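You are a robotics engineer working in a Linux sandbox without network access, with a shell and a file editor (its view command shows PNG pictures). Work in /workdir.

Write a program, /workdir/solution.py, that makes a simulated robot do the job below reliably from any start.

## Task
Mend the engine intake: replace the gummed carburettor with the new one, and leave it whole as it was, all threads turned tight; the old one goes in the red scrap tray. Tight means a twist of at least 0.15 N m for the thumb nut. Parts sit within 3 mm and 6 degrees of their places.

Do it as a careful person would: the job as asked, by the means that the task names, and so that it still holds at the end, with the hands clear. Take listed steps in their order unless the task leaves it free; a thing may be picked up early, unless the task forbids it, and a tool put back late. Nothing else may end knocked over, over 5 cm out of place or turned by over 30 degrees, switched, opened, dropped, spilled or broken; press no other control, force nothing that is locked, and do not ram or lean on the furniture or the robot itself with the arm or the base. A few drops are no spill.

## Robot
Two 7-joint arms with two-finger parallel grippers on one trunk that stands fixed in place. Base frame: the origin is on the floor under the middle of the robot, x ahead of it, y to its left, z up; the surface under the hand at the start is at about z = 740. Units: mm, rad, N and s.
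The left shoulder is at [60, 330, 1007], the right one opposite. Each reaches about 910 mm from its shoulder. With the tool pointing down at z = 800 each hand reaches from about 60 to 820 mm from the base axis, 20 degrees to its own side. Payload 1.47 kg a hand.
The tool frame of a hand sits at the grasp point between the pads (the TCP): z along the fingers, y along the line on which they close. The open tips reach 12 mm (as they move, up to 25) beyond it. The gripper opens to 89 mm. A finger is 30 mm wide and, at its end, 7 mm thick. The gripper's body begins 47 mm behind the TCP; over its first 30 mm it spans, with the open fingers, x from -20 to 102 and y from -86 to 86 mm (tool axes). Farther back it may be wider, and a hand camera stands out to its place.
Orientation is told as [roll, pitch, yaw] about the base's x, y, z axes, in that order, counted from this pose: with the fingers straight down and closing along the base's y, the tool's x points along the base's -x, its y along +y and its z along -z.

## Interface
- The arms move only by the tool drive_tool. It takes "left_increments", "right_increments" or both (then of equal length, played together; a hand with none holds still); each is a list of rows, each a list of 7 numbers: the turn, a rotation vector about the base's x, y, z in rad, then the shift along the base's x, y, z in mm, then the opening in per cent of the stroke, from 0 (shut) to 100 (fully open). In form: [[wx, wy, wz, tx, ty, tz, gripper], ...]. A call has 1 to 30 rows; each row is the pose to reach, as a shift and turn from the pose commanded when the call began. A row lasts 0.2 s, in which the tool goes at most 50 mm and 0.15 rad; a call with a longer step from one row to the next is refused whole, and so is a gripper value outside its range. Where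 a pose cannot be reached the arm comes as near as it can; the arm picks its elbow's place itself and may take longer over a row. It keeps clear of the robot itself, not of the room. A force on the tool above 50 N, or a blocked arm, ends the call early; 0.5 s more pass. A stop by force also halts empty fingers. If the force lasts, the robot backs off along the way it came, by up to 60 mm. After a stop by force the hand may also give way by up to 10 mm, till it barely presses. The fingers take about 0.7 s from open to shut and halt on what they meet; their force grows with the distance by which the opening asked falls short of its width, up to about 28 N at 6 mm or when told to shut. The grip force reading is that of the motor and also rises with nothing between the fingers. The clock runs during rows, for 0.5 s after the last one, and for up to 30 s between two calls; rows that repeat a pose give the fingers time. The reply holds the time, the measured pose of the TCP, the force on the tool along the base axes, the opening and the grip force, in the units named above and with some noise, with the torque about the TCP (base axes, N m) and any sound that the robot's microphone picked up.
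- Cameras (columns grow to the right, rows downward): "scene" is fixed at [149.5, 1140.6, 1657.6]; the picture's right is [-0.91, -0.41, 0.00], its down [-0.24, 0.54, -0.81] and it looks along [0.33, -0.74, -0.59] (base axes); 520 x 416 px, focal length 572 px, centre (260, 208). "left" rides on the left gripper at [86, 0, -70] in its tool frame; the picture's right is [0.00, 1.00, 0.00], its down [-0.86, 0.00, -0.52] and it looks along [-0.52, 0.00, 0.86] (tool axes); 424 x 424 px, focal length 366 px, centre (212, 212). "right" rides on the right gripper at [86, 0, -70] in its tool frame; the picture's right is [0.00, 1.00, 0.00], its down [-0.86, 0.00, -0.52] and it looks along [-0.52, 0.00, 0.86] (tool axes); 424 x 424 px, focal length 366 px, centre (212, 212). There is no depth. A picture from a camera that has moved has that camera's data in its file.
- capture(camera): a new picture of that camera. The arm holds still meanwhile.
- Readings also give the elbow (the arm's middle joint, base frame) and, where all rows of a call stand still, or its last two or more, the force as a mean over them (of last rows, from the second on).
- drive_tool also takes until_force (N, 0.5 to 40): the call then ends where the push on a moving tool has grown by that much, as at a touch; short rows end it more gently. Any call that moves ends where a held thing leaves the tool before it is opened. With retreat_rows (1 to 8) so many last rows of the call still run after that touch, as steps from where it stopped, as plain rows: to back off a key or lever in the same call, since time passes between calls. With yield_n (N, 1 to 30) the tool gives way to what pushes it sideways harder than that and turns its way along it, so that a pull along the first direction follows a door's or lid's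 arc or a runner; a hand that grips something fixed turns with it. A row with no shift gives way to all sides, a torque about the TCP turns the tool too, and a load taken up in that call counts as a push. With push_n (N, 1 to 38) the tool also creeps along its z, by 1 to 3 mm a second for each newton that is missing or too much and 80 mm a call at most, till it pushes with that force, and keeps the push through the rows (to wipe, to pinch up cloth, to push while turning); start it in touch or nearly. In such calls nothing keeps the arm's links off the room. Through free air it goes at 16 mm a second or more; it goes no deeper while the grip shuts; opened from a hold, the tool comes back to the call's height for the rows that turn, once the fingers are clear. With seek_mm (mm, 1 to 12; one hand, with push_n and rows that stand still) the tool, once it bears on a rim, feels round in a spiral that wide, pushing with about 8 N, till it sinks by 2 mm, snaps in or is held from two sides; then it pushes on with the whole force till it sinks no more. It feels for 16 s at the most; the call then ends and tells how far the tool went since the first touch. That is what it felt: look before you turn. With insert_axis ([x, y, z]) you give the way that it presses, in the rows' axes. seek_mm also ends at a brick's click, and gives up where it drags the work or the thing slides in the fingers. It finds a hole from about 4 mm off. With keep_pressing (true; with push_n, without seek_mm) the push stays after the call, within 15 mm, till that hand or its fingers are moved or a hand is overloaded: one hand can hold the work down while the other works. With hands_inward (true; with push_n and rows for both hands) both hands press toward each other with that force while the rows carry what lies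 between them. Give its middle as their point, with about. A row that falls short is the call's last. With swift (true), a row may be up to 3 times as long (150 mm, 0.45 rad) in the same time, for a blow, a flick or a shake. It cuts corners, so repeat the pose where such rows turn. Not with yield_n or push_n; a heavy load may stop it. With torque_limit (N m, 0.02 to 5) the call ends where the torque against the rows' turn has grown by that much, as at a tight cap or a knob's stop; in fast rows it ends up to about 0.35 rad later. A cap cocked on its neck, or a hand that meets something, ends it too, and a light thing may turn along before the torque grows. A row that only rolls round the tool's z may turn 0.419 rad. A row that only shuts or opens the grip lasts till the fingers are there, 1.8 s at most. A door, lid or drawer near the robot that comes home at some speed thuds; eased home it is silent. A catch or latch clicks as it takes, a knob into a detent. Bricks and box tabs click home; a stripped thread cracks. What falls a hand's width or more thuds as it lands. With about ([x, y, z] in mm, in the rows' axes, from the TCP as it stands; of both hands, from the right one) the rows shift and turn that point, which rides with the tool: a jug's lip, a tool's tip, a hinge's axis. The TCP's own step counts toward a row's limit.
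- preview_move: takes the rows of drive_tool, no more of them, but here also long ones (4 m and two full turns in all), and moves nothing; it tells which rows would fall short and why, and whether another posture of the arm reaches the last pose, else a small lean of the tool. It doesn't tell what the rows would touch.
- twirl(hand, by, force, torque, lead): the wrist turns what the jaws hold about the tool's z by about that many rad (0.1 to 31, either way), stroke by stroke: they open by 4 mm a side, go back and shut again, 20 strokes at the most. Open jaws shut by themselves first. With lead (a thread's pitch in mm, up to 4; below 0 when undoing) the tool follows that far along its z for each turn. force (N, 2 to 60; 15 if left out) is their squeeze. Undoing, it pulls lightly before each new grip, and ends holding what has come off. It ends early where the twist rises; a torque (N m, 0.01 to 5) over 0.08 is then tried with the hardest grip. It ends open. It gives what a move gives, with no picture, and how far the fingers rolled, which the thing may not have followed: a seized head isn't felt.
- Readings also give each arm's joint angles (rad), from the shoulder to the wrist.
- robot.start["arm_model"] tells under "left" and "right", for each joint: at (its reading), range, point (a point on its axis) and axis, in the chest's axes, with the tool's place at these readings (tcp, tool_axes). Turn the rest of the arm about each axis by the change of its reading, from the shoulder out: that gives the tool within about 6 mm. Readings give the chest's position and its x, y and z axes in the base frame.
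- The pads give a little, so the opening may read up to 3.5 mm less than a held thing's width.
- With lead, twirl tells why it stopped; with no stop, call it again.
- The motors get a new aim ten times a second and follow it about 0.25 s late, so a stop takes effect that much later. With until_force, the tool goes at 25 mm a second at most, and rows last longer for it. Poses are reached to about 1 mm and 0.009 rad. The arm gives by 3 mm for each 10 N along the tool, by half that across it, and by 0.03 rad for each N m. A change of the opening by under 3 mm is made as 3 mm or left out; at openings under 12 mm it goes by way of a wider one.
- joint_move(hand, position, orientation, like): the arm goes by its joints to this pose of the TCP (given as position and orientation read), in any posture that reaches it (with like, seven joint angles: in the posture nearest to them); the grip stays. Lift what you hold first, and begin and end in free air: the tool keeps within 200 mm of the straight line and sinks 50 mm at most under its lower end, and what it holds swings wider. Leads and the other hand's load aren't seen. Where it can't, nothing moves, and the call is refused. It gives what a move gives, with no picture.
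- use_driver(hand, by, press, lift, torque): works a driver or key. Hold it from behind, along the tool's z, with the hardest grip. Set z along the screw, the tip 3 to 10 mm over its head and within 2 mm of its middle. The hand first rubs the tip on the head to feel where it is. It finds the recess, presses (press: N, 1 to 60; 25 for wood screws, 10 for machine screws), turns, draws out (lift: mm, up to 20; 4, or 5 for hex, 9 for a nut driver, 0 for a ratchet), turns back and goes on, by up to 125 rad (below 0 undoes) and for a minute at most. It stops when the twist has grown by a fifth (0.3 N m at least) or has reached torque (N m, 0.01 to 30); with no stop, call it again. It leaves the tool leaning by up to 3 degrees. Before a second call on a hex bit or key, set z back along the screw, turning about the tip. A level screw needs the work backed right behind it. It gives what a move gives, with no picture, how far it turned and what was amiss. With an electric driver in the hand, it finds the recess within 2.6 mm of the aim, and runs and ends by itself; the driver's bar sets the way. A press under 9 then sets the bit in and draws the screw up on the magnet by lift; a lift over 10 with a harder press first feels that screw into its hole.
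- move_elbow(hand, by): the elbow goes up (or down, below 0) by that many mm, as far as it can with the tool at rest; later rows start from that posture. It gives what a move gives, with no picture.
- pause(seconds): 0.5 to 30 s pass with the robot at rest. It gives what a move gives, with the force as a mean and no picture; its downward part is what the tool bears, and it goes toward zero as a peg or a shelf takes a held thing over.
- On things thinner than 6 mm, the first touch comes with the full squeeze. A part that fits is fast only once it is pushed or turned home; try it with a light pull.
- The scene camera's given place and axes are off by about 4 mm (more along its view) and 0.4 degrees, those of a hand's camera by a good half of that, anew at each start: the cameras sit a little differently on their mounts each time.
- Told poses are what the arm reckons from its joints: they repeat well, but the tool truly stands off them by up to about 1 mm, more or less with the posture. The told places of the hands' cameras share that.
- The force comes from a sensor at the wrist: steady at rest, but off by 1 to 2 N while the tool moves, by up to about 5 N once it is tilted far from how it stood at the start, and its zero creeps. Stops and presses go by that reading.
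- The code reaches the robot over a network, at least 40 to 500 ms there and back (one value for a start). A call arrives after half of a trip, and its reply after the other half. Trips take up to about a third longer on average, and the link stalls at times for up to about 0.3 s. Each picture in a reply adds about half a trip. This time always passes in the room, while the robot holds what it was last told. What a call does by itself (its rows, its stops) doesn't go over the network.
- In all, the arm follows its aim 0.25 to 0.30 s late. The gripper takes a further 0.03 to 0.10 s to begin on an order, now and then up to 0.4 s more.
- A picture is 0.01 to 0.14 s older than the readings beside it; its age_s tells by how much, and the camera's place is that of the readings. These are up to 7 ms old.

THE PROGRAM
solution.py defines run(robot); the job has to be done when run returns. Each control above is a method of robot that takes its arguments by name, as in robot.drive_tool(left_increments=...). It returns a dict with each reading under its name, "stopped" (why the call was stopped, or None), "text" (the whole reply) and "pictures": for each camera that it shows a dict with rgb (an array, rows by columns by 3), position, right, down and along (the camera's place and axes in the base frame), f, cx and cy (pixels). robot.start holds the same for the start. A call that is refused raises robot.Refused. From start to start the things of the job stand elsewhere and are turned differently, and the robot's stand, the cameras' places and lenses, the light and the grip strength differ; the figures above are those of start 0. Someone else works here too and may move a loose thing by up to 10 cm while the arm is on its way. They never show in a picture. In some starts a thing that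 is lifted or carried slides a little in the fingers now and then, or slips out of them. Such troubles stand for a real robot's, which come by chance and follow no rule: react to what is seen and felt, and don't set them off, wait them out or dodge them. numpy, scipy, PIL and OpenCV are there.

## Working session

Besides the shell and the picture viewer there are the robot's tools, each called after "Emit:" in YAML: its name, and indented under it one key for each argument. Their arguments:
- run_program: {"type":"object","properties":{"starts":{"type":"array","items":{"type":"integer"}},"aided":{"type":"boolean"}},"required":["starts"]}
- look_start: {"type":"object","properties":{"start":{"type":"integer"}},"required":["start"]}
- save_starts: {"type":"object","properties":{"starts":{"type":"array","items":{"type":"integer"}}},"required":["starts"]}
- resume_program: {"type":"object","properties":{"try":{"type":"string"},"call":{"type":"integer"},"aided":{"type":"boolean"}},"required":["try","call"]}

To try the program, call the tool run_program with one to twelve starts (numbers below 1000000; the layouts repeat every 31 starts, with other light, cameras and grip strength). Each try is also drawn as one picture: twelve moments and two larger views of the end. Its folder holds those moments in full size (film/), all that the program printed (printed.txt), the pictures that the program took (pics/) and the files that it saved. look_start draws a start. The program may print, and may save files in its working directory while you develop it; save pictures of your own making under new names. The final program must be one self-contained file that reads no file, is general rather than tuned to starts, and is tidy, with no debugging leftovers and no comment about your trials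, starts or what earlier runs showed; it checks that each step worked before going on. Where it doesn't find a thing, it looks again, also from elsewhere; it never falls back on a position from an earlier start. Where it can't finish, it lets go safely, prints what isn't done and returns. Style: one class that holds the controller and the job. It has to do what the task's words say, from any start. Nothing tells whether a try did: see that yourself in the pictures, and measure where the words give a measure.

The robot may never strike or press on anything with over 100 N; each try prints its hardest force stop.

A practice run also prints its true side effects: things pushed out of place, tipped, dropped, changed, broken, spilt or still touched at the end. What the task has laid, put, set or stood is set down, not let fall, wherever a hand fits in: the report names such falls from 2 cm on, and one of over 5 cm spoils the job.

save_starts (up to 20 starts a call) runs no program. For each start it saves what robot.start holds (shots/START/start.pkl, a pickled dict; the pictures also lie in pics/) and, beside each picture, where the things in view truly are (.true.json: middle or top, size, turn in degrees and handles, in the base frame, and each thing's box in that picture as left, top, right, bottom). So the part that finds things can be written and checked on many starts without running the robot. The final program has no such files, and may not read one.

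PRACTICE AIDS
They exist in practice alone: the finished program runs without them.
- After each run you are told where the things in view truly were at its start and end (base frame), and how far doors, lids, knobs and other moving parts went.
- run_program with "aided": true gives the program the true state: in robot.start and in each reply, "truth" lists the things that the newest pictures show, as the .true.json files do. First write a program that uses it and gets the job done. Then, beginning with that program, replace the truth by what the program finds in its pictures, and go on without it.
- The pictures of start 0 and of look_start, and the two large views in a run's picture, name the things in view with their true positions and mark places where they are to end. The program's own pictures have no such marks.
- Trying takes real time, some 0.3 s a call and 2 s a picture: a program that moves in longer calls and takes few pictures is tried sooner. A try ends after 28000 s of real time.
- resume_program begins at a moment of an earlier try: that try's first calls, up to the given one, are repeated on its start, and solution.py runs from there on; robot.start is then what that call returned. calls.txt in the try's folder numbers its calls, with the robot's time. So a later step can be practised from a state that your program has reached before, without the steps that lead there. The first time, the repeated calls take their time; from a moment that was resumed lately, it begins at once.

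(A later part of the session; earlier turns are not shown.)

```bash
cd /workdir; cat > dev/brief.sh <<'EOF'
#!/bin/bash
grep -v '^ *[0-9.]* #[0-9]* *\. ' /workdir/runs/$1/log.txt | grep -v 'regrip\|threaded\|> sight\|> lift\|> let_go\|> carry\|> feel_down\|capture\|> plan\|> take\|< take\|fetch\|< look_for\|< spot\|> settle\|> review\|> spot\|> check_grip\|> grasp' | sed 's/thumb nut/nut/;s/carburettor/carb/' | cut -c1-${2:-170}
EOF
chmod +x dev/brief.sh; dev/brief.sh 022_start1 | awk '/> fit_new/{f=1} f' | head -150
```

```text
 440.9 #233 > fit_new
 440.9 #233  > mount new carb
 440.9 #233     < plan [right,grip(-0.0 -2.1 8.7 y-90.0 t10.0) w72 e0.0,(490.0 -300.0 790.6 y-150.0 t0.0)] 1.8s
 456.7 #239      ~ cand new carb (752.7 -95.6 790.1 y-59.4 t0.0)0.66/0 (754.1 -96.3 741.8 y0.0 t180.0)0.23/0 (740.9 -114.1 773.4 y-65.7 t90.0)0.23/0 (750.8 -96.7 789.6 y-
 456.7 #239     < sight True (752.7 -95.6 790.6 y-59.4 t0.0) 
 466.0 #244    > set_down right (490.0 -300.0 790.6 y-150.0 t0.0)
 477.9 #248     < feel_down -0.20
 481.7 #252        TRUE new carb [487.0, -293.0, 765.0] -150.0 0
 481.7 #252      ~ cand new carb (490.6 -300.2 790.1 y-150.2 t0.0)0.63/0 (490.7 -300.3 740.1 y180.0 t180.0)0.45/0 (466.5 -323.1 773.1 y-105.5 t90.0)0.24/0 (482.7 -300.3 7
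 481.7 #252     < sight True (490.6 -300.2 790.6 y-150.2 t0.0) 
 481.7 #252     < plan [right,grip(0.0 0.0 8.9 y-90.0 t0.0) w72 e0.0,(669.5 -218.9 866.6 y-90.0 t0.0)] 0.0s
 489.5 #257      ~ cand new carb (490.7 -300.0 790.1 y-150.3 t0.0)0.74/0 (490.8 -300.0 740.1 y-56.3 t180.0)0.53/0 (490.5 -300.4 740.1 y26.6 t180.0)0.27/0 (483.7 -300.4 79
 489.5 #257     < sight True (490.7 -300.0 790.6 y-150.3 t0.0) 
 498.8 #262   > hold_over right (669.5 -218.9 866.6 y-90.0 t0.0) 105.50
 502.0 #263     !! carry the new carb slipped out of the fingers
 502.0 #263    !! hold_over the new carb slipped out of the fingers
 502.0 #263   !! mount the new carb slipped out of the fingers
 502.0 #263  !! fit_new the new carb slipped out of the fingers
 502.0 #263 > recover
 504.9 #265  > search new carb
 504.9 #265   > look_for new carb (669.5 -218.9 866.6 y90.0 t0.0) 60 2
 512.0 #270     ~ cand new carb (635.9 -222.1 851.6 y-169.2 t90.0)0.29/0 (633.2 -244.6 849.1 y-178.2 t90.0)0.29/0 (677.4 -249.4 849.0 y149.8 t90.0)0.28/0 (646.1 -251.5 81
 512.0 #270    < sight False (614.3 -244.2 878.1 y-108.3 t0.2) 
 524.0 #275     ~ cand new carb (620.8 -211.8 849.8 y19.4 t90.0)0.26/0 (668.3 -191.7 851.6 y55.7 t90.0)0.26/0 (645.0 -211.8 815.1 y0.0 t180.0)0.26/0 (626.8 -218.5 850.5 y
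 524.0 #275    < sight False (614.3 -244.2 878.1 y-108.3 t0.2) 
 535.3 #280    ~ cand new carb (678.1 -222.0 746.9 y180.0 t180.0)0.35/0 (679.4 -241.8 745.3 y104.0 t180.0)0.34/0 (660.7 -259.7 781.0 y97.2 t90.0)0.31/0 (690.0 -238.7 780.
 535.3 #280    > look_for new carb (678.1 -222.0 746.9 y180.0 t180.0)
 549.0 #284      ~ cand new carb (647.6 -224.3 782.1 y170.1 t90.0)0.32/0 (696.9 -237.8 790.6 y68.8 t90.0)0.30/0 (695.6 -239.5 779.8 y135.4 t90.0)0.30/0 (645.4 -230.5 780.
 549.0 #284     < sight False (614.3 -244.2 878.1 y-108.3 t0.2) 
 549.0 #284   > look_at_scene
 557.2 #287       TRUE new carb [494.0, -486.0, 765.0] -103.0 0
 557.2 #287   < look_at_scene view
 557.2 #287    ~ cand new carb (271.1 36.3 783.5 y88.9 t90.0)0.40/0 (274.3 48.8 783.7 y88.4 t90.0)0.39/0 (259.2 -40.9 783.6 y93.7 t90.0)0.35/0 (586.4 301.1 774.5 y179.0 t
 557.2 #287    > look_for new carb (271.1 36.3 783.5 y88.9 t90.0)
 583.4 #291      ~ cand new carb (301.8 44.8 775.1 y142.2 t90.0)0.16/0 (263.3 13.3 783.7 y-89.0 t90.0)0.13/0 (263.6 -0.5 782.9 y-92.0 t90.0)0.13/0 (311.5 20.7 783.1 y89.3
 583.4 #291     < sight False (614.3 -244.2 878.1 y-108.3 t0.2) 
 583.4 #291    > look_for new carb (259.2 -40.9 783.6 y93.7 t90.0)
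 595.1 #297      ~ cand new carb (214.5 1.6 773.2 y18.6 t90.0)0.16/0 (235.0 -7.6 784.1 y-83.8 t90.0)0.11/0 (234.9 -19.3 784.4 y-83.8 t90.0)0.11/0 (235.1 4.1 783.8 y-83.9 
 595.1 #297     < sight False (614.3 -244.2 878.1 y-108.3 t0.2) 
 604.4 #303    ~ cand new carb (674.7 431.7 774.7 y155.6 t90.0)0.30/0 (656.4 405.3 774.5 y-178.9 t90.0)0.28/0 (279.3 -28.1 774.5 y-135.1 t90.0)0.27/0 (647.8 383.2 774.3 y
 619.6 #307    ~ cand new carb (441.9 503.4 774.0 y-111.7 t90.0)0.27/0 (482.2 503.6 783.0 y-179.7 t90.0)0.27/0 (453.2 453.2 774.0 y-69.8 t90.0)0.24/0 (411.4 503.4 774.3 y
 634.0 #311    ~ cand new carb (841.6 502.9 774.4 y112.5 t90.0)0.32/0 (826.7 503.1 773.2 y111.2 t90.0)0.30/0 (886.8 465.8 773.9 y62.1 t90.0)0.24/0 (897.5 465.6 774.9 y64.
 650.5 #315    ~ cand new carb (955.2 475.2 774.6 y156.9 t90.0)0.29/0 (1007.5 465.8 762.9 y-166.4 t90.0)0.23/0 (1001.1 474.7 739.7 y90.0 t180.0)0.23/0 (1004.5 463.4 775.1
 668.8 #320    ~ cand new carb (930.9 -387.9 774.9 y67.5 t90.0)0.49/0 (926.3 -383.6 775.0 y67.7 t90.0)0.48/0 (936.9 -392.5 774.5 y62.7 t90.0)0.36/0 (682.5 -202.4 740.9 y1
 668.8 #320    > look_for new carb (930.9 -387.9 774.9 y67.5 t90.0)
 686.2 #324      ~ cand new carb (937.3 -356.8 775.6 y103.2 t90.0)0.30/0 (933.4 -406.9 784.0 y-9.4 t90.0)0.26/0 (972.4 -413.0 774.1 y58.2 t90.0)0.26/0 (942.2 -357.9 783.5
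 686.2 #324     < sight False (614.3 -244.2 878.1 y-108.3 t0.2) 
 699.9 #329      ~ cand new carb (948.2 -423.5 774.3 y108.5 t90.0)0.27/0 (960.0 -424.1 774.7 y108.5 t90.0)0.25/0 (945.0 -414.3 775.3 y87.4 t90.0)0.22/0 (988.2 -421.3 770.
 699.9 #329     < sight False (614.3 -244.2 878.1 y-108.3 t0.2) 
 699.9 #329    > look_for new carb (702.9 -187.1 775.0 y43.7 t90.0)
 707.2 #334      ~ cand new carb (696.6 -222.3 792.2 y93.9 t90.0)0.38/0 (692.0 -233.0 790.4 y68.9 t90.0)0.30/0 (693.5 -234.8 781.0 y143.9 t90.0)0.30/0 (705.7 -193.6 781.0
 707.2 #334     < sight False (614.3 -244.2 878.1 y-108.3 t0.2) 
 713.2 #339    ~ cand new carb (694.4 -227.9 784.6 y68.6 t90.0)0.38/0 (643.9 -220.8 774.7 y-179.4 t90.0)0.37/0 (694.1 -226.9 775.3 y135.9 t90.0)0.32/0 (649.1 -211.7 784.9
 713.2 #339    > look_for new carb (643.9 -220.8 774.7 y-179.4 t90.0)
 731.5 #343      ~ cand new carb (647.4 -195.3 781.7 y-23.0 t90.0)0.32/0 (649.4 -214.5 782.6 y-18.6 t90.0)0.30/0 (640.1 -214.9 787.0 y-89.7 t90.0)0.30/0 (653.8 -208.9 779
 731.5 #343     < sight False (614.3 -244.2 878.1 y-108.3 t0.2) 
 739.2 #348    ~ cand new carb (502.4 -486.5 790.6 y-102.8 t0.0)0.57/0 (502.5 -486.5 740.5 y90.0 t180.0)0.47/0 (466.1 -480.3 775.4 y1.9 t90.0)0.27/0 (466.7 -474.4 775.0 y
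 739.2 #348    > look_for new carb (502.4 -486.5 790.6 y-102.8 t0.0)
 754.4 #352      ~ cand new carb (503.2 -486.8 790.5 y-102.9 t0.0)0.66/0 (503.3 -486.8 740.4 y180.0 t180.0)0.49/0 (493.8 -458.9 774.4 y-87.1 t90.0)0.27/0 (498.7 -453.6 77
 754.4 #352     < sight True (503.2 -486.8 790.6 y-102.9 t0.0) 
 754.4 #352  < search True
 754.4 #352 > fit_new
 754.4 #352  > mount new carb
 754.4 #352     < plan [right,grip(0.0 0.0 8.9 y-90.0 t0.0) w72 e0.0,(669.5 -218.9 866.6 y-90.0 t0.0)] 0.0s
 762.6 #357      ~ cand new carb (503.1 -487.0 789.5 y-102.8 t0.0)0.71/0 (503.2 -487.0 739.6 y0.0 t180.0)0.51/0 (502.8 -481.1 790.6 y-92.8 t0.0)0.27/0 (503.6 -487.3 740.3
 762.6 #357     < sight True (503.1 -487.0 790.6 y-102.8 t0.0) 
 772.0 #362   > hold_over right (669.5 -218.9 866.6 y-90.0 t0.0) 105.50
 779.1 #366        TRUE new carb [662.0, -220.0, 958.0] -90.0 4
 779.1 #366      ~ find_held (669.2 -218.5 983.3 y-90.0 t3.4) 0.63 0.5s
 779.1 #366    < check_grip grip (-0.1 0.2 9.4 y-90.0 t3.1) part (669.2 -218.5 983.3 y-90.0 t3.4)
 791.1 #370   < feel_down -0.41
 795.1 #374      TRUE new carb [662.0, -220.0, 841.0] -90.0 0
 795.1 #374    ~ cand new carb (670.3 -219.6 865.8 y-90.1 t0.0)0.65/0 (670.2 -219.5 815.7 y0.0 t180.0)0.45/0 (667.4 -222.1 865.0 y-95.2 t0.0)0.29/0 (669.5 -226.8 850.6 y2
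 795.1 #374   < sight True (670.3 -219.6 866.6 y-90.1 t0.0) mounted
 795.1 #374 > fit_cleaner
 795.1 #374  > mount air cleaner
 795.1 #374     < plan [right,grip(0.0 0.0 -26.6 y180.0 t0.0) w60 e0.0,(669.5 -218.9 910.6 y90.0 t0.0)] 0.0s
 804.1 #379      ~ cand air cleaner (589.8 -40.2 784.3 y180.0 t0.0)0.84/0 (589.8 -40.2 784.3 y-0.0 t0.0)0.84/0 (589.8 -40.2 784.3 y-0.0 t0.0)0.84/0 (592.4 -40.1 785.1 y-1
 804.1 #379     < sight True (589.8 -40.2 784.6 y-0.0 t0.0) 
 814.2 #384   > hold_over right (669.5 -218.9 910.6 y90.0 t0.0) 55.50
 822.5 #388        TRUE filter base [670.0, -220.0, 942.0] -90.0 0
 822.5 #388        TRUE air cleaner cover [670.0, -220.0, 958.0] -90.0 0
 822.5 #388      ~ find_held (669.0 -218.2 977.7 y90.3 t0.2) 0.72 0.0s
 822.5 #388    < check_grip grip (0.2 0.0 -22.4 y179.7 t0.2) part (669.0 -218.2 977.7 y90.3 t0.2)
 835.0 #395   < feel_down 0.04
 838.8 #399    ~ cand air cleaner (669.6 -219.0 910.3 y89.8 t0.0)0.81/0 (682.6 -215.4 910.8 y119.6 t0.0)0.27/0 (657.5 -215.9 910.7 y62.7 t0.0)0.23/0 (682.5 -221.4 911.1 y
 838.8 #399   < sight True (669.6 -219.0 910.6 y89.8 t0.0) mounted
 838.8 #399 > screw_on first nut
 838.8 #399  > start_nut first nut
 838.8 #399     < plan [right,grip(0.0 0.0 11.0 y0.0 t0.0) w25 e0.0,(669.5 -245.9 934.6 y90.0 t0.0)] 0.0s
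 847.8 #404      ~ cand first nut (630.9 -409.1 759.2 y10.0 t0.0)0.76/0 (630.6 -409.8 757.6 y52.5 t40.1)0.48/0 (624.9 -410.7 753.7 y-159.6 t90.0)0.33/0 (633.6 -401.8 753.
 847.8 #404     < sight True (630.9 -409.1 758.6 y-119.9 t0.0) 
 857.2 #409   > hold_over right (669.5 -245.9 934.6 y-11.7 t0.0) 7
 865.0 #413        TRUE nut [670.0, -247.0, 944.0] 23.0 1
 865.0 #413      ~ find_held (669.1 -245.7 954.0 y-17.1 t0.1) 0.77 0.0s
 865.0 #413    < check_grip grip (-0.4 0.0 10.4 y5.2 t0.3) part (669.1 -245.7 954.0 y-17.1 t0.1)
 871.9 #418   < feel_down 0.30
 962.9 #461 > screw_on second nut
 962.9 #461  > start_nut second nut
 962.9 #461     < plan [right,grip(0.0 0.0 11.0 y180.0 t0.0) w25 e0.0,(669.5 -191.9 934.6 y90.0 t0.0)] 0.1s
 972.8 #466        TRUE nut [670.0, -247.0, 919.0] -12.0 0
 972.8 #466      ~ cand second nut (480.6 -170.5 759.6 y-11.2 t0.0)0.81/0 (480.2 -169.7 757.6 y-65.9 t40.1)0.51/0 (480.3 -169.9 758.1 y-59.9 t40.1)0.50/0 (479.5 -169.1 74
 972.8 #466     < sight True (480.6 -170.5 758.6 y-59.8 t0.0) 
 981.5 #471   > hold_over right (669.5 -191.9 934.6 y173.0 t0.0) 7
 984.7 #472     !! carry the second nut slipped out of the fingers
 984.7 #472    !! hold_over the second nut slipped out of the fingers
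 984.7 #472   !! start_nut the second nut slipped out of the fingers
 984.7 #472  !! screw_on the second nut slipped out of the fingers
 984.7 #472 > recover
 987.5 #474  > search second nut
 994.3 #479      TRUE nut [512.0, -174.0, 749.0] 21.0 0
 994.3 #479    ~ cand second nut (510.2 -174.0 758.7 y2.1 t0.0)0.73/0 (659.6 -191.0 752.7 y-166.7 t90.0)0.70/0 (676.8 -190.7 752.8 y-163.1 t90.0)0.65/0 (701.6 -179.9 752.
 994.3 #479    > look_for second nut (510.2 -174.0 758.7 y2.1 t0.0)
1008.4 #483      ~ cand second nut (511.1 -172.8 759.3 y11.8 t0.0)0.66/0 (510.5 -174.1 742.2 y165.4 t180.0)0.45/0 (511.2 -172.8 758.0 y67.0 t40.1)0.43/0 (507.3 -176.9 754
1008.4 #483     < sight True (511.1 -172.8 758.6 y-12.7 t0.0) 
1008.4 #483  < search True
1008.4 #483 > screw_on second nut
1008.4 #483  > start_nut second nut
1008.4 #483     < plan [right,grip(0.0 0.0 11.0 y180.0 t0.0) w25 e0.0,(669.5 -191.9 934.6 y90.0 t0.0)] 0.1s
1017.4 #488      ~ cand second nut (512.0 -173.5 759.6 y7.7 t0.0)0.81/0 (511.2 -173.3 757.5 y-19.1 t40.1)0.49/0 (511.4 -173.3 757.9 y-10.9 t40.1)0.49/0 (507.1 -170.9 755.
1017.4 #488     < sight True (512.0 -173.5 758.6 y-12.7 t0.0) 
1026.6 #493   > hold_over right (669.5 -191.9 934.6 y173.0 t0.0) 7
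1037.5 #497        TRUE nut [671.0, -193.0, 948.0] -153.0 2
1037.5 #497      ~ find_held (669.9 -191.6 958.3 y167.9 t0.2) 0.76 0.0s
1037.5 #497    < check_grip grip (0.1 -0.1 10.3 y-175.0 t0.3) part (669.9 -191.6 958.3 y167.9 t0.2)
1044.0 #501   < feel_down 0.41
1143.4 #550 > inspect
1143.4 #550  > scrap_old
1143.4 #550    > look_for scrap tray (642.8 177.4 773.0 y85.2 t3.7)
1153.0 #556        TRUE nut [670.0, -193.0, 919.0] 171.0 0
1153.0 #556      ~ cand scrap tray (642.7 168.6 776.8 y84.7 t0.0)0.60/0 (640.3 177.6 771.8 y84.5 t0.0)0.59/0 (624.5 163.3 777.9 y174.5 t0.0)0.39/0 (624.3 163.1 776.5 y-4.
1153.0 #556     < sight True (642.7 168.6 775.6 y84.7 t0.0) 
1153.0 #556    > look_for gummed carb (644.1 156.8 794.6 y-50.3 t0.0)
1162.3 #561      ~ cand gummed carb (643.5 156.7 790.2 y-50.2 t0.0)0.61/0 (643.4 155.0 745.7 y-116.6 t180.0)0.29/0 (650.2 126.2 772.7 y-154.1 t90.0)0.29/0 (615.2 159.6 76
1162.3 #561     < sight True (643.5 156.7 794.6 y-50.2 t0.0) 
1178.7 #567 > withdraw
```

```bash
cd /workdir; ls runs/022_start3/film; python3 - <<'EOF'
import cv2,glob,numpy as np
fs=sorted(glob.glob('runs/022_start3/film/*.png')); print([cv2.imread(f).shape for f in fs][:2])
ims=[cv2.resize(cv2.imread(f),(780,624),interpolation=cv2.INTER_CUBIC) for f in fs[-4:]]
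cv2.imwrite('view/a.png',np.vstack([np.hstack(ims[:2]),np.hstack(ims[2:])]))
EOF
grep -n 'leant' runs/022_start*/log.txt runs/021_start*/log.txt | grep -v start3 | head; ps aux | grep -c watchdog
```

```text
00_0s.png
01_23s.png
02_59s.png
03_86s.png
04_109s.png
05_138s.png
06_185s.png
07_228s.png
08_289s.png
09_359s.png
10_475s.png
11_562s.png
[(400, 640, 3), (400, 640, 3)]
2
```

View /workdir/view/a.png

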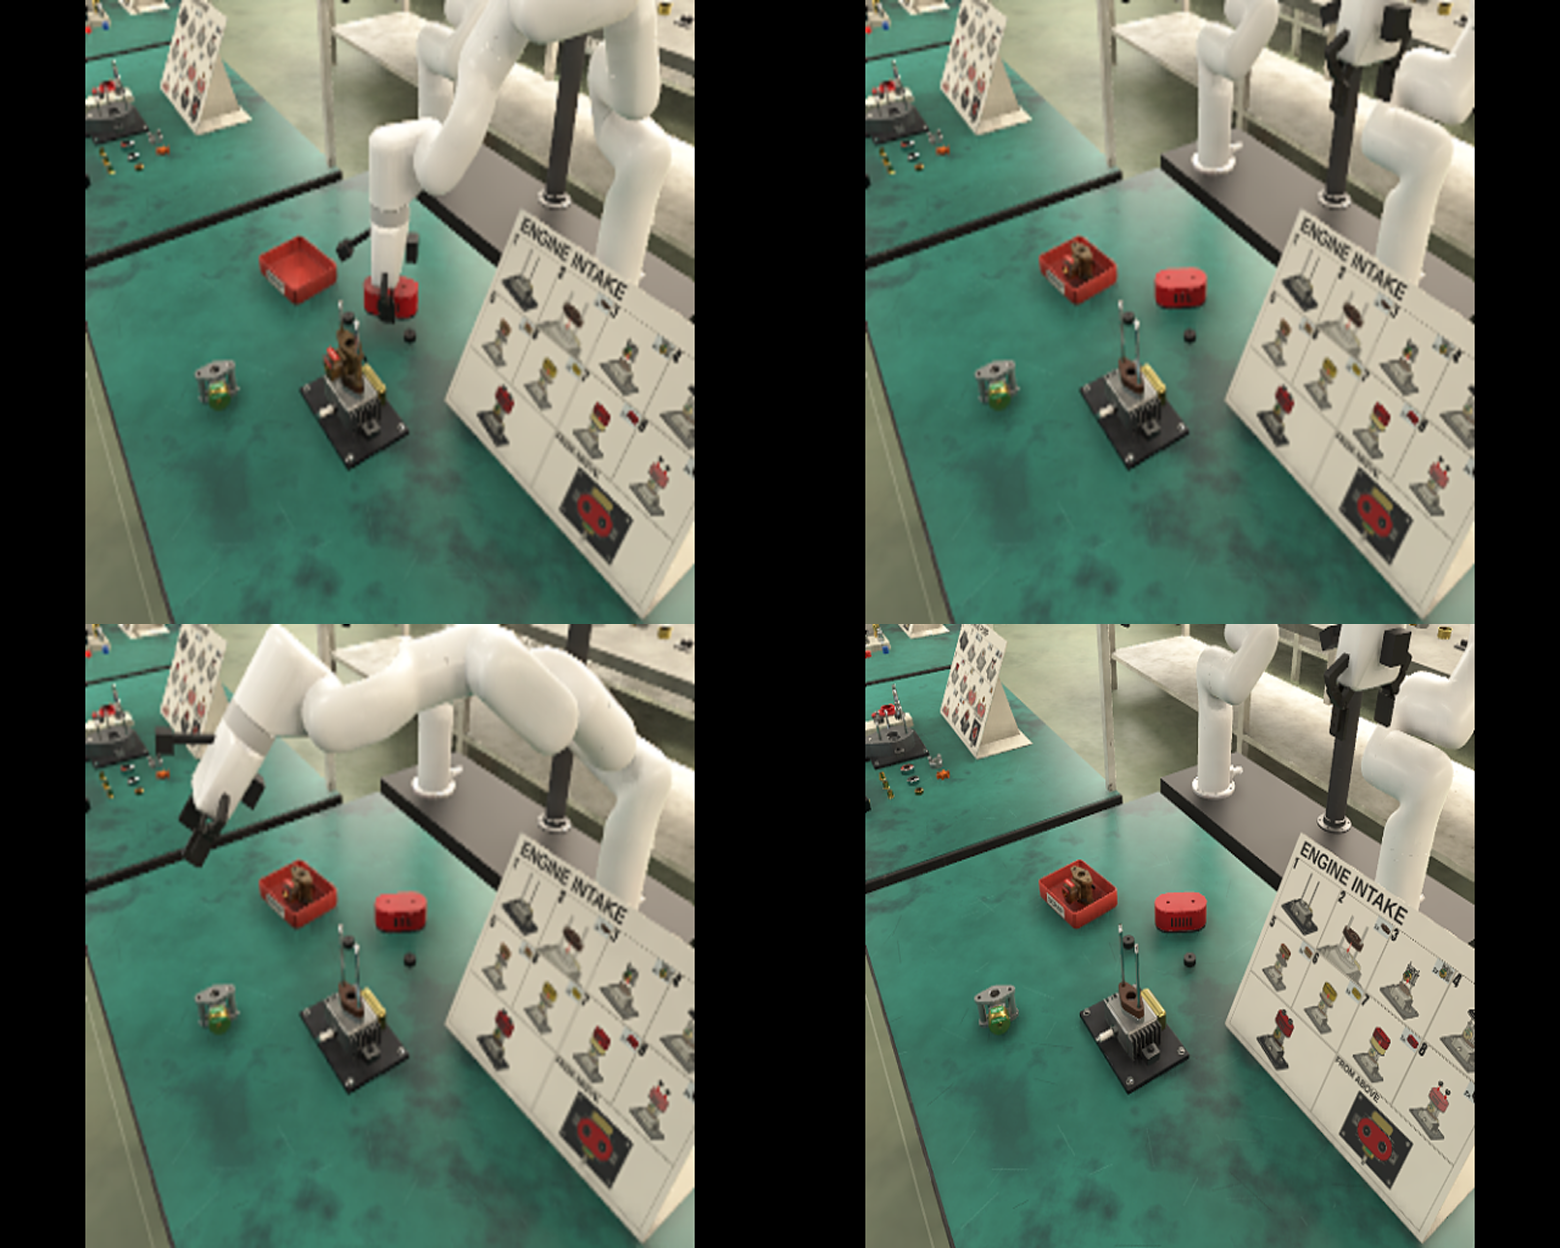

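```bash
cd /workdir; ls; ls dev dev/parts; wc -l dev/parts/*; cat dev/build.py; cat dev/hook.py
```

```text
dev
pics
runs
shots
solution.py
start0
view
dev:
brief.sh
build.py
core.py
grid.py
hook.py
lib.py
mock.py
mont.py
parts
parts_v1
parts_v2_0
summ.py
t1.py
t10.py
t11.py
t12.py
t13.py
t14.py
t15.py
t16.py
t17.py
t2.py
t3.py
t4.py
t5.py
t6.py
t7.py
t8.py
t9.py
v2.py
vlib.py
watchdog.sh
x1.py
x10.py
x11.py
x12.py
x2.py
x3.py
x4.py
x5.py
x6.py
x7.py
x8.py
x9.py
xlib.py

dev/parts:
a_geometry.py
b_shapes.py
c_vision.py
d_arms.py
e_job.py
   95 dev/parts/a_geometry.py
  153 dev/parts/b_shapes.py
  214 dev/parts/c_vision.py
  197 dev/parts/d_arms.py
  822 dev/parts/e_job.py
 1481 total
import sys,glob
src=''.join(open(f).read() for f in sorted(glob.glob('/workdir/dev/parts/*.py')))
for extra in sys.argv[1:]: src+=open(extra).read()
open('/workdir/solution.py','w').write(src)
compile(src,'solution.py','exec'); print(len(src.split('\n')),'lines')

# ---------------- dev hook
import time as _time, traceback as _tb, pickle as _pk
_log=open('log.txt','w'); _state={'t':0,'n':0,'depth':0,'cap':0}
def _p(*a):
    print('%6.1f #%d'%(_state['t'],_state['n']),' '*_state['depth']+' '.join(str(x) for x in a),file=_log,flush=True)
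def _f(T,tool=False):
    if T is None: return 'None'
    if tool: T=T@DOWN
    return '(%.1f %.1f %.1f y%.1f t%.1f)'%(*T[:3,3],np.degrees(yaw_of(T)),np.degrees(tilt_of(T)))
def _a(x):
    if isinstance(x,np.ndarray) and x.shape==(4,4): return _f(x)
    if isinstance(x,np.void): return 'grip%s w%.0f e%.1f'%(_f(x['pose'],True),x['width'],x['effort'])
    if isinstance(x,SimpleNamespace): return getattr(x,'name','view')
    if isinstance(x,(list,tuple)): return '['+','.join(_a(y) for y in x[:3])+']' if len(x)<4 else '[%d]'%len(x)
    if isinstance(x,float): return '%.2f'%x
    return getattr(x,'__name__',str(x))
class _Proxy:
    def __init__(s,r): s._r=r; s.start=r.start; s.Refused=r.Refused
    def __getattr__(s,name):
        def f(**kw):
            _state['n']+=1
            d=getattr(s._r,name)(**kw)
            if name=='capture':
                _state['cap']+=1; _p('capture',kw['camera'],_state['cap'])
                for t in d.get('truth',[]):
                    key=(t['name'],str(t.get('centre',t.get('top'))),t['yaw'],t.get('tilt'))
                    if key not in _seen: _seen.add(key); _p('   TRUE',*key)
                return d
            _state['t']=d['time_s']
            h=kw.get('hand') or ('left' if 'left_increments' in kw else 'right' if 'right_increments' in kw else _state.get('h','left')); _state['h']=h
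            opt={k:v for k,v in kw.items() if not k.endswith('increments') and k not in('hand','position','orientation','like','seconds')}
            extra=[l for l in d['text'].split('\n') if l and not l.startswith(('left_','right_','time_s','chest','left joints','right joints','stops so far'))]
            _p('.',name[:5],h[0],len(kw.get(h+'_increments',[])),opt or '',d[h+'_position'],d[h+'_orientation'],'F',d[h+'_force'],'T',d[h+'_wrist_torque'][2],'w',d[h+'_grip_width'],'q',d[h+'_joint angles'][2],d[h+'_joint angles'][6],extra or '')
            return d
        return f
_seen=set()
def _trace(name,fn):
    def f(self,*a,**k):
        if name!='candidates': _p('>',name,*[_a(x) for x in a])
        _state['depth']+=1; t0=_time.process_time()
        try: r=fn(self,*a,**k)
        except (RuntimeError,LookupError) as e: _p('!!',name,e); raise
        finally: _state['depth']-=1
        if name=='sight': _p('<',name,r,_f(a[0].pose),'mounted' if a[0].mounted else '')
        elif name=='candidates': _p('~ cand',a[0].name,*['%s%.2f/%d'%(_f(c[0]),c[1],[f is c[2] for f in a[0].forms].index(True)) for c in r[:4]],'%.1fs'%(_time.process_time()-t0))
        elif name=='check_grip': _p('<',name,'grip',_f(a[0].grip,True),'part',_f(a[0].tool@inv(a[0].grip)))
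        elif name=='plan': _p('<',name,_a(r),'%.1fs'%(_time.process_time()-t0))
        elif r is not None: _p('<',name,_a(r))
        return r
    return f
for _n,_fn in list(vars(IntakeRepair).items()):
    if callable(_fn) and _n not in('__init__','note','call','drive','move','turn','set_fingers','rest','passage','look','obstacles','on_engine','free_spots','swing','park','attempt','run','map_table','stroke','floor_at','follow','costs','cleared','looks_at','wide_views','in_tray','reach','go_to','locate','check_way'):
        setattr(IntakeRepair,_n,_trace(_n,_fn))
def _wrapv(name):
    fn=globals()[name]
    def f(*a,**k):
        t0=_time.process_time(); r=fn(*a,**k); b=best_of(r) if isinstance(r,list) else r
        if name=='find_held' or a[1] is INTAKE: _p(' ~',name,_f(b[0]),'%.2f'%b[1],'%.1fs'%(_time.process_time()-t0))
        return r
    globals()[name]=f
for _n in ('find_held','find_resting'): _wrapv(_n)
def run(robot):
    job=IntakeRepair(_Proxy(robot))
    try: job.run()
    except Exception: _tb.print_exc(file=_log); print(_tb.format_exc()[-600:])
    print('t=%.0f'%_state['t'],'engine',_f(job.engine))
import signal as _sig
def _alarm(*a): raise SystemError('dev watchdog: too much CPU')
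try: _sig.signal(_sig.SIGPROF,_alarm); _sig.setitimer(_sig.ITIMER_PROF,1200)
except Exception as _e: _p('no timer',_e)
```

```bash
cd /workdir; cat dev/parts/a_geometry.py dev/parts/b_shapes.py
```

```text
"""Replace the gummed carburettor of an engine intake with the new one.

Lengths are in mm and angles in rad; a pose is a 4 x 4 matrix. The frame of a part lies in the
middle of its top face, with x along the line of the studs, y to the back and z up. The pieces
of the air cleaner all share the frame of its cover.
"""
from contextlib import suppress
from itertools import chain, islice, product
from types import SimpleNamespace

import cv2
import numpy as np
from numpy.linalg import inv, norm
from scipy.ndimage import maximum_filter1d
from scipy.spatial import ConvexHull
from scipy.spatial.transform import Rotation

# ------------------------------------------------------------------------------------ geometry

DOWN = np.diag([-1.0, 1.0, -1.0, 1.0])  # the tool at yaw 0 with its fingers straight down


def pose(shift=(0, 0, 0), turn=(0, 0, 0)):
    matrix = np.eye(4)
    matrix[:3, :3] = cv2.Rodrigues(np.array(turn, float))[0]
    matrix[:3, 3] = shift
    return matrix


def upright(x=0, y=0, z=0, yaw=0):
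    return pose((x, y, z), (0, 0, yaw))


def apply(matrix, points):
    """Points moved by a pose, or by each of a stack of poses."""
    shift = matrix[:3, 3] if matrix.ndim == 2 else matrix[:, None, :3, 3]
    return np.asarray(points, float) @ np.swapaxes(matrix[..., :3, :3], -1, -2) + shift


def dot(first, second):
    return (first * second).sum(-1)


def unit(vectors):
    return vectors / (norm(vectors, axis=-1, keepdims=True) + 1e-12)


def turn_of(matrix):
    return Rotation.from_matrix(matrix[:3, :3]).as_rotvec()


def way_between(start, goal):
    """The turn and the shift, in the base frame, that lead from one pose to another."""
    return np.r_[turn_of(goal @ inv(start)), goal[:3, 3] - start[:3, 3]]


def moved(start, way):
    goal = pose(turn=way[:3]) @ start
    goal[:3, 3] = start[:3, 3] + way[3:]
    return goal


def steps_between(start, goal, length, angle):
    """Evenly spaced poses that lead from one pose to another in steps of at most that size."""
    way = way_between(start, goal)
    count = int(max(norm(way[:3]) / angle, norm(way[3:]) / length)) + 1
    return [moved(start, way * row / count) for row in range(1, count + 1)]


def yaw_of(matrix):
    return np.arctan2(matrix[1, 0] - matrix[0, 1], matrix[0, 0] + matrix[1, 1])


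def tilt_of(matrix):
    return np.arccos(np.clip(matrix[..., 2, 2], -1, 1))


def wrap(angle):
    return (angle + np.pi) % (2 * np.pi) - np.pi


def raised(matrix, by):
    return upright(z=by) @ matrix


def apart(first, second):
    """The level distance between two poses."""
    return norm(first[:2, 3] - second[:2, 3])


def agree(first, second, distance, angle):
    way = way_between(first, second)
    return norm(way[3:]) < distance and norm(way[:3]) < angle


# -------------------------------------------------------------------------------------- shapes

RED, TEAL, GREY, DARK, BROWN, GREEN, YELLOW = range(7)
STUDS = (-27.0, 27.0)
SIGHT_STEP = np.pi / 12  # between the directions from which a shape's visible points are listed


def circle(radius, x=0.0, y=0.0, corners=24):
    angles = np.arange(corners) * 2 * np.pi / corners
    return np.c_[x + radius * np.cos(angles), y + radius * np.sin(angles)]


def hull(*outlines):
    return cv2.convexHull(np.vstack(outlines).astype(np.float32))[:, 0].astype(float)


def oval(radius):
    return hull(*(circle(radius, x, corners=12) for x in STUDS))


def oblong(xs, ys):
    return hull(list(product(xs, ys)))


def rim(outline, z, count):
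    """Points along a sharp, level edge. Each has a place, a direction and no normal."""
    closed = np.vstack([outline, outline[:1]])
    sides = np.diff(closed, axis=0)
    length = np.r_[0, np.cumsum(norm(sides, axis=1))]
    along = (np.arange(count) + 0.5) * length[-1] / count
    side = np.searchsorted(length, along) - 1
    points = np.zeros((count, 3, 3))
    points[:, 1, :2] = unit(sides[side])
    points[:, 0, :2] = closed[side] + points[:, 1, :2] * (along - length[side])[:, None]
    points[:, 0, 2] = z
    return points


def flank(outline, heights):
    """Points on a round wall with their normals; they make an edge where the sight grazes them."""
    normals = unit(outline - outline.mean(0))
    return np.array([((*point, z), (0, 0, 1), (*normal, 0))
                     for point, normal in zip(outline, normals) for z in heights])


def body(outline, top, bottom, edges=(), colours=(), frame=np.eye(4)):
    """A convex prism with its edge points and its coloured spots, given as (colour, xs, ys, zs)."""
    edges = np.concatenate([np.zeros((0, 3, 3)), *edges]) @ frame[:3, :3].T
    edges[:, 0] += frame[:3, 3]
    spots = [(*apply(frame, place), colour) for colour, *axes in colours for place in product(*axes)]
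    corners = apply(frame, [(*point, z) for point in outline for z in (top, bottom)])
    return SimpleNamespace(corners=corners, edges=edges, spots=np.reshape(spots, (-1, 4)))


def shown(form, eye):
    """Which of a shape's edge points, and then of its spots, are seen from a point in its frame."""
    points = np.vstack([form.edges[:, 0], form.spots[:, :3]])
    rays = unit(eye - points)
    seen = np.ones(len(points), bool)
    sideways = norm(np.cross(rays[:len(form.edges)], form.edges[:, 1]), axis=1)
    facing = dot(rays[:len(form.edges)], form.edges[:, 2]) / (sideways + 1e-9)
    seen[:len(form.edges)] = (sideways > 0.3) & (facing > -0.05) & (facing < 0.22)
    for planes in form.solids:
        rate = rays[seen] @ planes[:, :3].T + 1e-9
        distance = -(points[seen] @ planes[:, :3].T + planes[:, 3]) / rate
        enter = np.where(rate < 0, distance, 0).max(1)
        seen[seen] = np.where(rate > 0, distance, np.inf).min(1) - enter < 2
    return seen


def shape(bodies, period, turns=(np.eye(4),)):
    """What a part looks like, with its period of symmetry and the turns in which it can rest."""
    corners = np.vstack([each.corners for each in bodies])
    form = SimpleNamespace(
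        edges=np.concatenate([each.edges for each in bodies]),
        spots=np.vstack([each.spots for each in bodies]),
        solids=[np.unique(ConvexHull(each.corners).equations.round(4), axis=0) for each in bodies],
        corners=corners, box=np.array([corners.min(0), corners.max(0)]), period=period,
        rests=[raised(turn, -apply(turn, corners)[:, 2].min()) for turn in turns])
    form.shown = np.array([[shown(form, apply(upright(yaw=around) @ pose(turn=(0, down, 0)), (0, 0, 300)))
                            for around in np.arange(24) * SIGHT_STEP]
                           for down in np.arange(13) * SIGHT_STEP])
    return form


def thumb_nut(frame=np.eye(4)):
    head, hub = circle(12.4), circle(6.7)
    return [body(head, -1.2, -13.3, frame=frame,
                 edges=[rim(head, -1.2, 20), rim(head, -13.3, 20), flank(head, (-3, -6, -9, -12))],
                 colours=[(DARK, (-12.3, 12.3), (0,), (-4, -10)), (DARK, (0,), (-12.3, 12.3), (-4, -10)),
                          (DARK, (-7, 7), (-7, 7), (-13.3,))]),
            body(circle(11.5), 0, -1.2, frame=frame,
                 edges=[rim(circle(11.5), 0, 28), rim(circle(3.1), 0, 20)],
                 colours=[(DARK, (-6, 6), (-6, 6), (0,))]),
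            body(hub, -13.3, -18, frame=frame,
                 edges=[rim(hub, -18, 20), rim(hub, -13.8, 16), rim(circle(3.1), -18, 12)])]


def patch(xs, ys, z, colour, frame):
    """A small, flat and coloured rectangle."""
    spots = [np.linspace(*span, count)[1:-1] for span, count in ((xs, 6), (ys, 4))]
    return body(oblong(xs, ys), z, z - 0.5, [rim(oblong(xs, ys), z, 28)], [(colour, *spots, (z,))], frame)


def carburettor(metal, brass, label, label_end):
    flange = hull(circle(18), *(circle(9, x, corners=12) for x in STUDS))
    flanges = [body(flange, 0, -6.5, frame=frame,
                    edges=[rim(flange, 0, 72), rim(flange, -6.5, 48), rim(circle(8.9), -0.8, 28),
                           *(rim(circle(3.4, x), -0.8, 14) for x in STUDS)],
                    colours=[(metal, (-17, 17), (-5, 5), (0,)), (metal, (0,), (-13.5, 13.5), (0,)),
                             (metal, (-17, 17), (-13, 13), (-3.2,))])
               for frame in (np.eye(4), pose((0, 0, -50), (np.pi, 0, 0)))]
    tubes = [body(circle(6.5, x), -6.5, -43.5, [flank(circle(6.5, x), np.linspace(-10, -40, 6))])
             for x in STUDS]
    front, back = (pose((0, 0, -25), (side * np.pi / 2, 0, 0)) for side in (1, -1))
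    bowl = body(circle(19.3), 40.5, 22, [flank(circle(19.3), (24, 28, 32, 36, 40))],
                [(brass, (-6, -2, 2, 6), (-18.8,), (28, 35))], front)
    face = body(circle(16.5), 42.7, 40.5, [rim(circle(16.5), 42.5, 32)], frame=front)
    return shape([*flanges, *tubes, bowl, face, body(circle(14), -6.5, -43.5),
                  patch((-12.5, 12.5), (6.5, 14.5), 43, label, front),
                  patch((-label_end, label_end), (-37.3, -26.3), -5, label, np.eye(4)),
                  patch((-3, 15.5), (2.5, 10.5), 25, DARK, back)], 2 * np.pi,
                 [np.eye(4), DOWN, *(pose(turn=(np.pi / 2, 0, 0)) @ upright(yaw=turn)
                                     for turn in (0, -1.19, 1.19, -2.63, 2.63))])


def ring(outer, inner, top, colour):
    """A piece of the air cleaner that stands on the filter base and has an oval wall."""
    middle = (outer + inner) / 2
    return body(oval(outer), top, -39,
                [rim(oval(outer), top, 72), rim(oval(inner), top, 56), rim(oval(outer), -39, 48)],
                [(colour, (-20, 0, 20), (-middle, middle), (top,)),
                 (colour, (-27 - middle, 27 + middle), (0,), (top,))])


COVER = body(oval(29.7), 0, -39, [rim(oval(29.7), 0, 112), rim(oval(29.7), -39.2, 64),
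                                  *(rim(circle(3.5, x), -0.3, 16) for x in STUDS)],
             [(RED, (-40, -15, 15, 40), (-19, 19), (0,))])
FOAM, ELEMENT, COLLAR = ring(26.5, 21.5, -6, YELLOW), ring(21, 14, -3, BROWN), ring(13.5, 11, -27, DARK)
PLATE = body(oval(29.7), -39, -44, [rim(oval(29.7), z, 72) for z in (-39, -44)],
             [(DARK, (-20, 0, 20), (-24, -17.5, 17.5, 24), (-39,)), (DARK, (-51, 51), (0,), (-39,))])
TRAY_OUTLINE = hull(*(circle(10, x, y) for x in (-65, 65) for y in (-50, 50)))

NUT = shape(thumb_nut(), 0, [pose(turn=(0, turn, 0)) for turn in (0, 0.7, np.pi / 2, np.pi)])
CLEANER = shape([COVER, body(oval(29.7), -39, -44)], np.pi)
STACKS = [shape([PLATE, *rings], np.pi) for rings in ([COLLAR], [ELEMENT], [ELEMENT, FOAM])]
INTAKE = shape([COVER, *thumb_nut(upright(STUDS[0], 0, 18)), *thumb_nut(upright(STUDS[1], 0, 18))], np.pi)
OLD_CARBURETTOR = carburettor(BROWN, BROWN, RED, 15.8)
NEW_CARBURETTOR = carburettor(GREY, YELLOW, GREEN, 11.5)
TRAY = shape([body(TRAY_OUTLINE, 0, -35, [rim(TRAY_OUTLINE, 0, 96), rim(TRAY_OUTLINE, -35, 48)],
                   [(RED, (-60, -30, 30, 60), (-45, 0, 45), (0,))])], np.pi)
```

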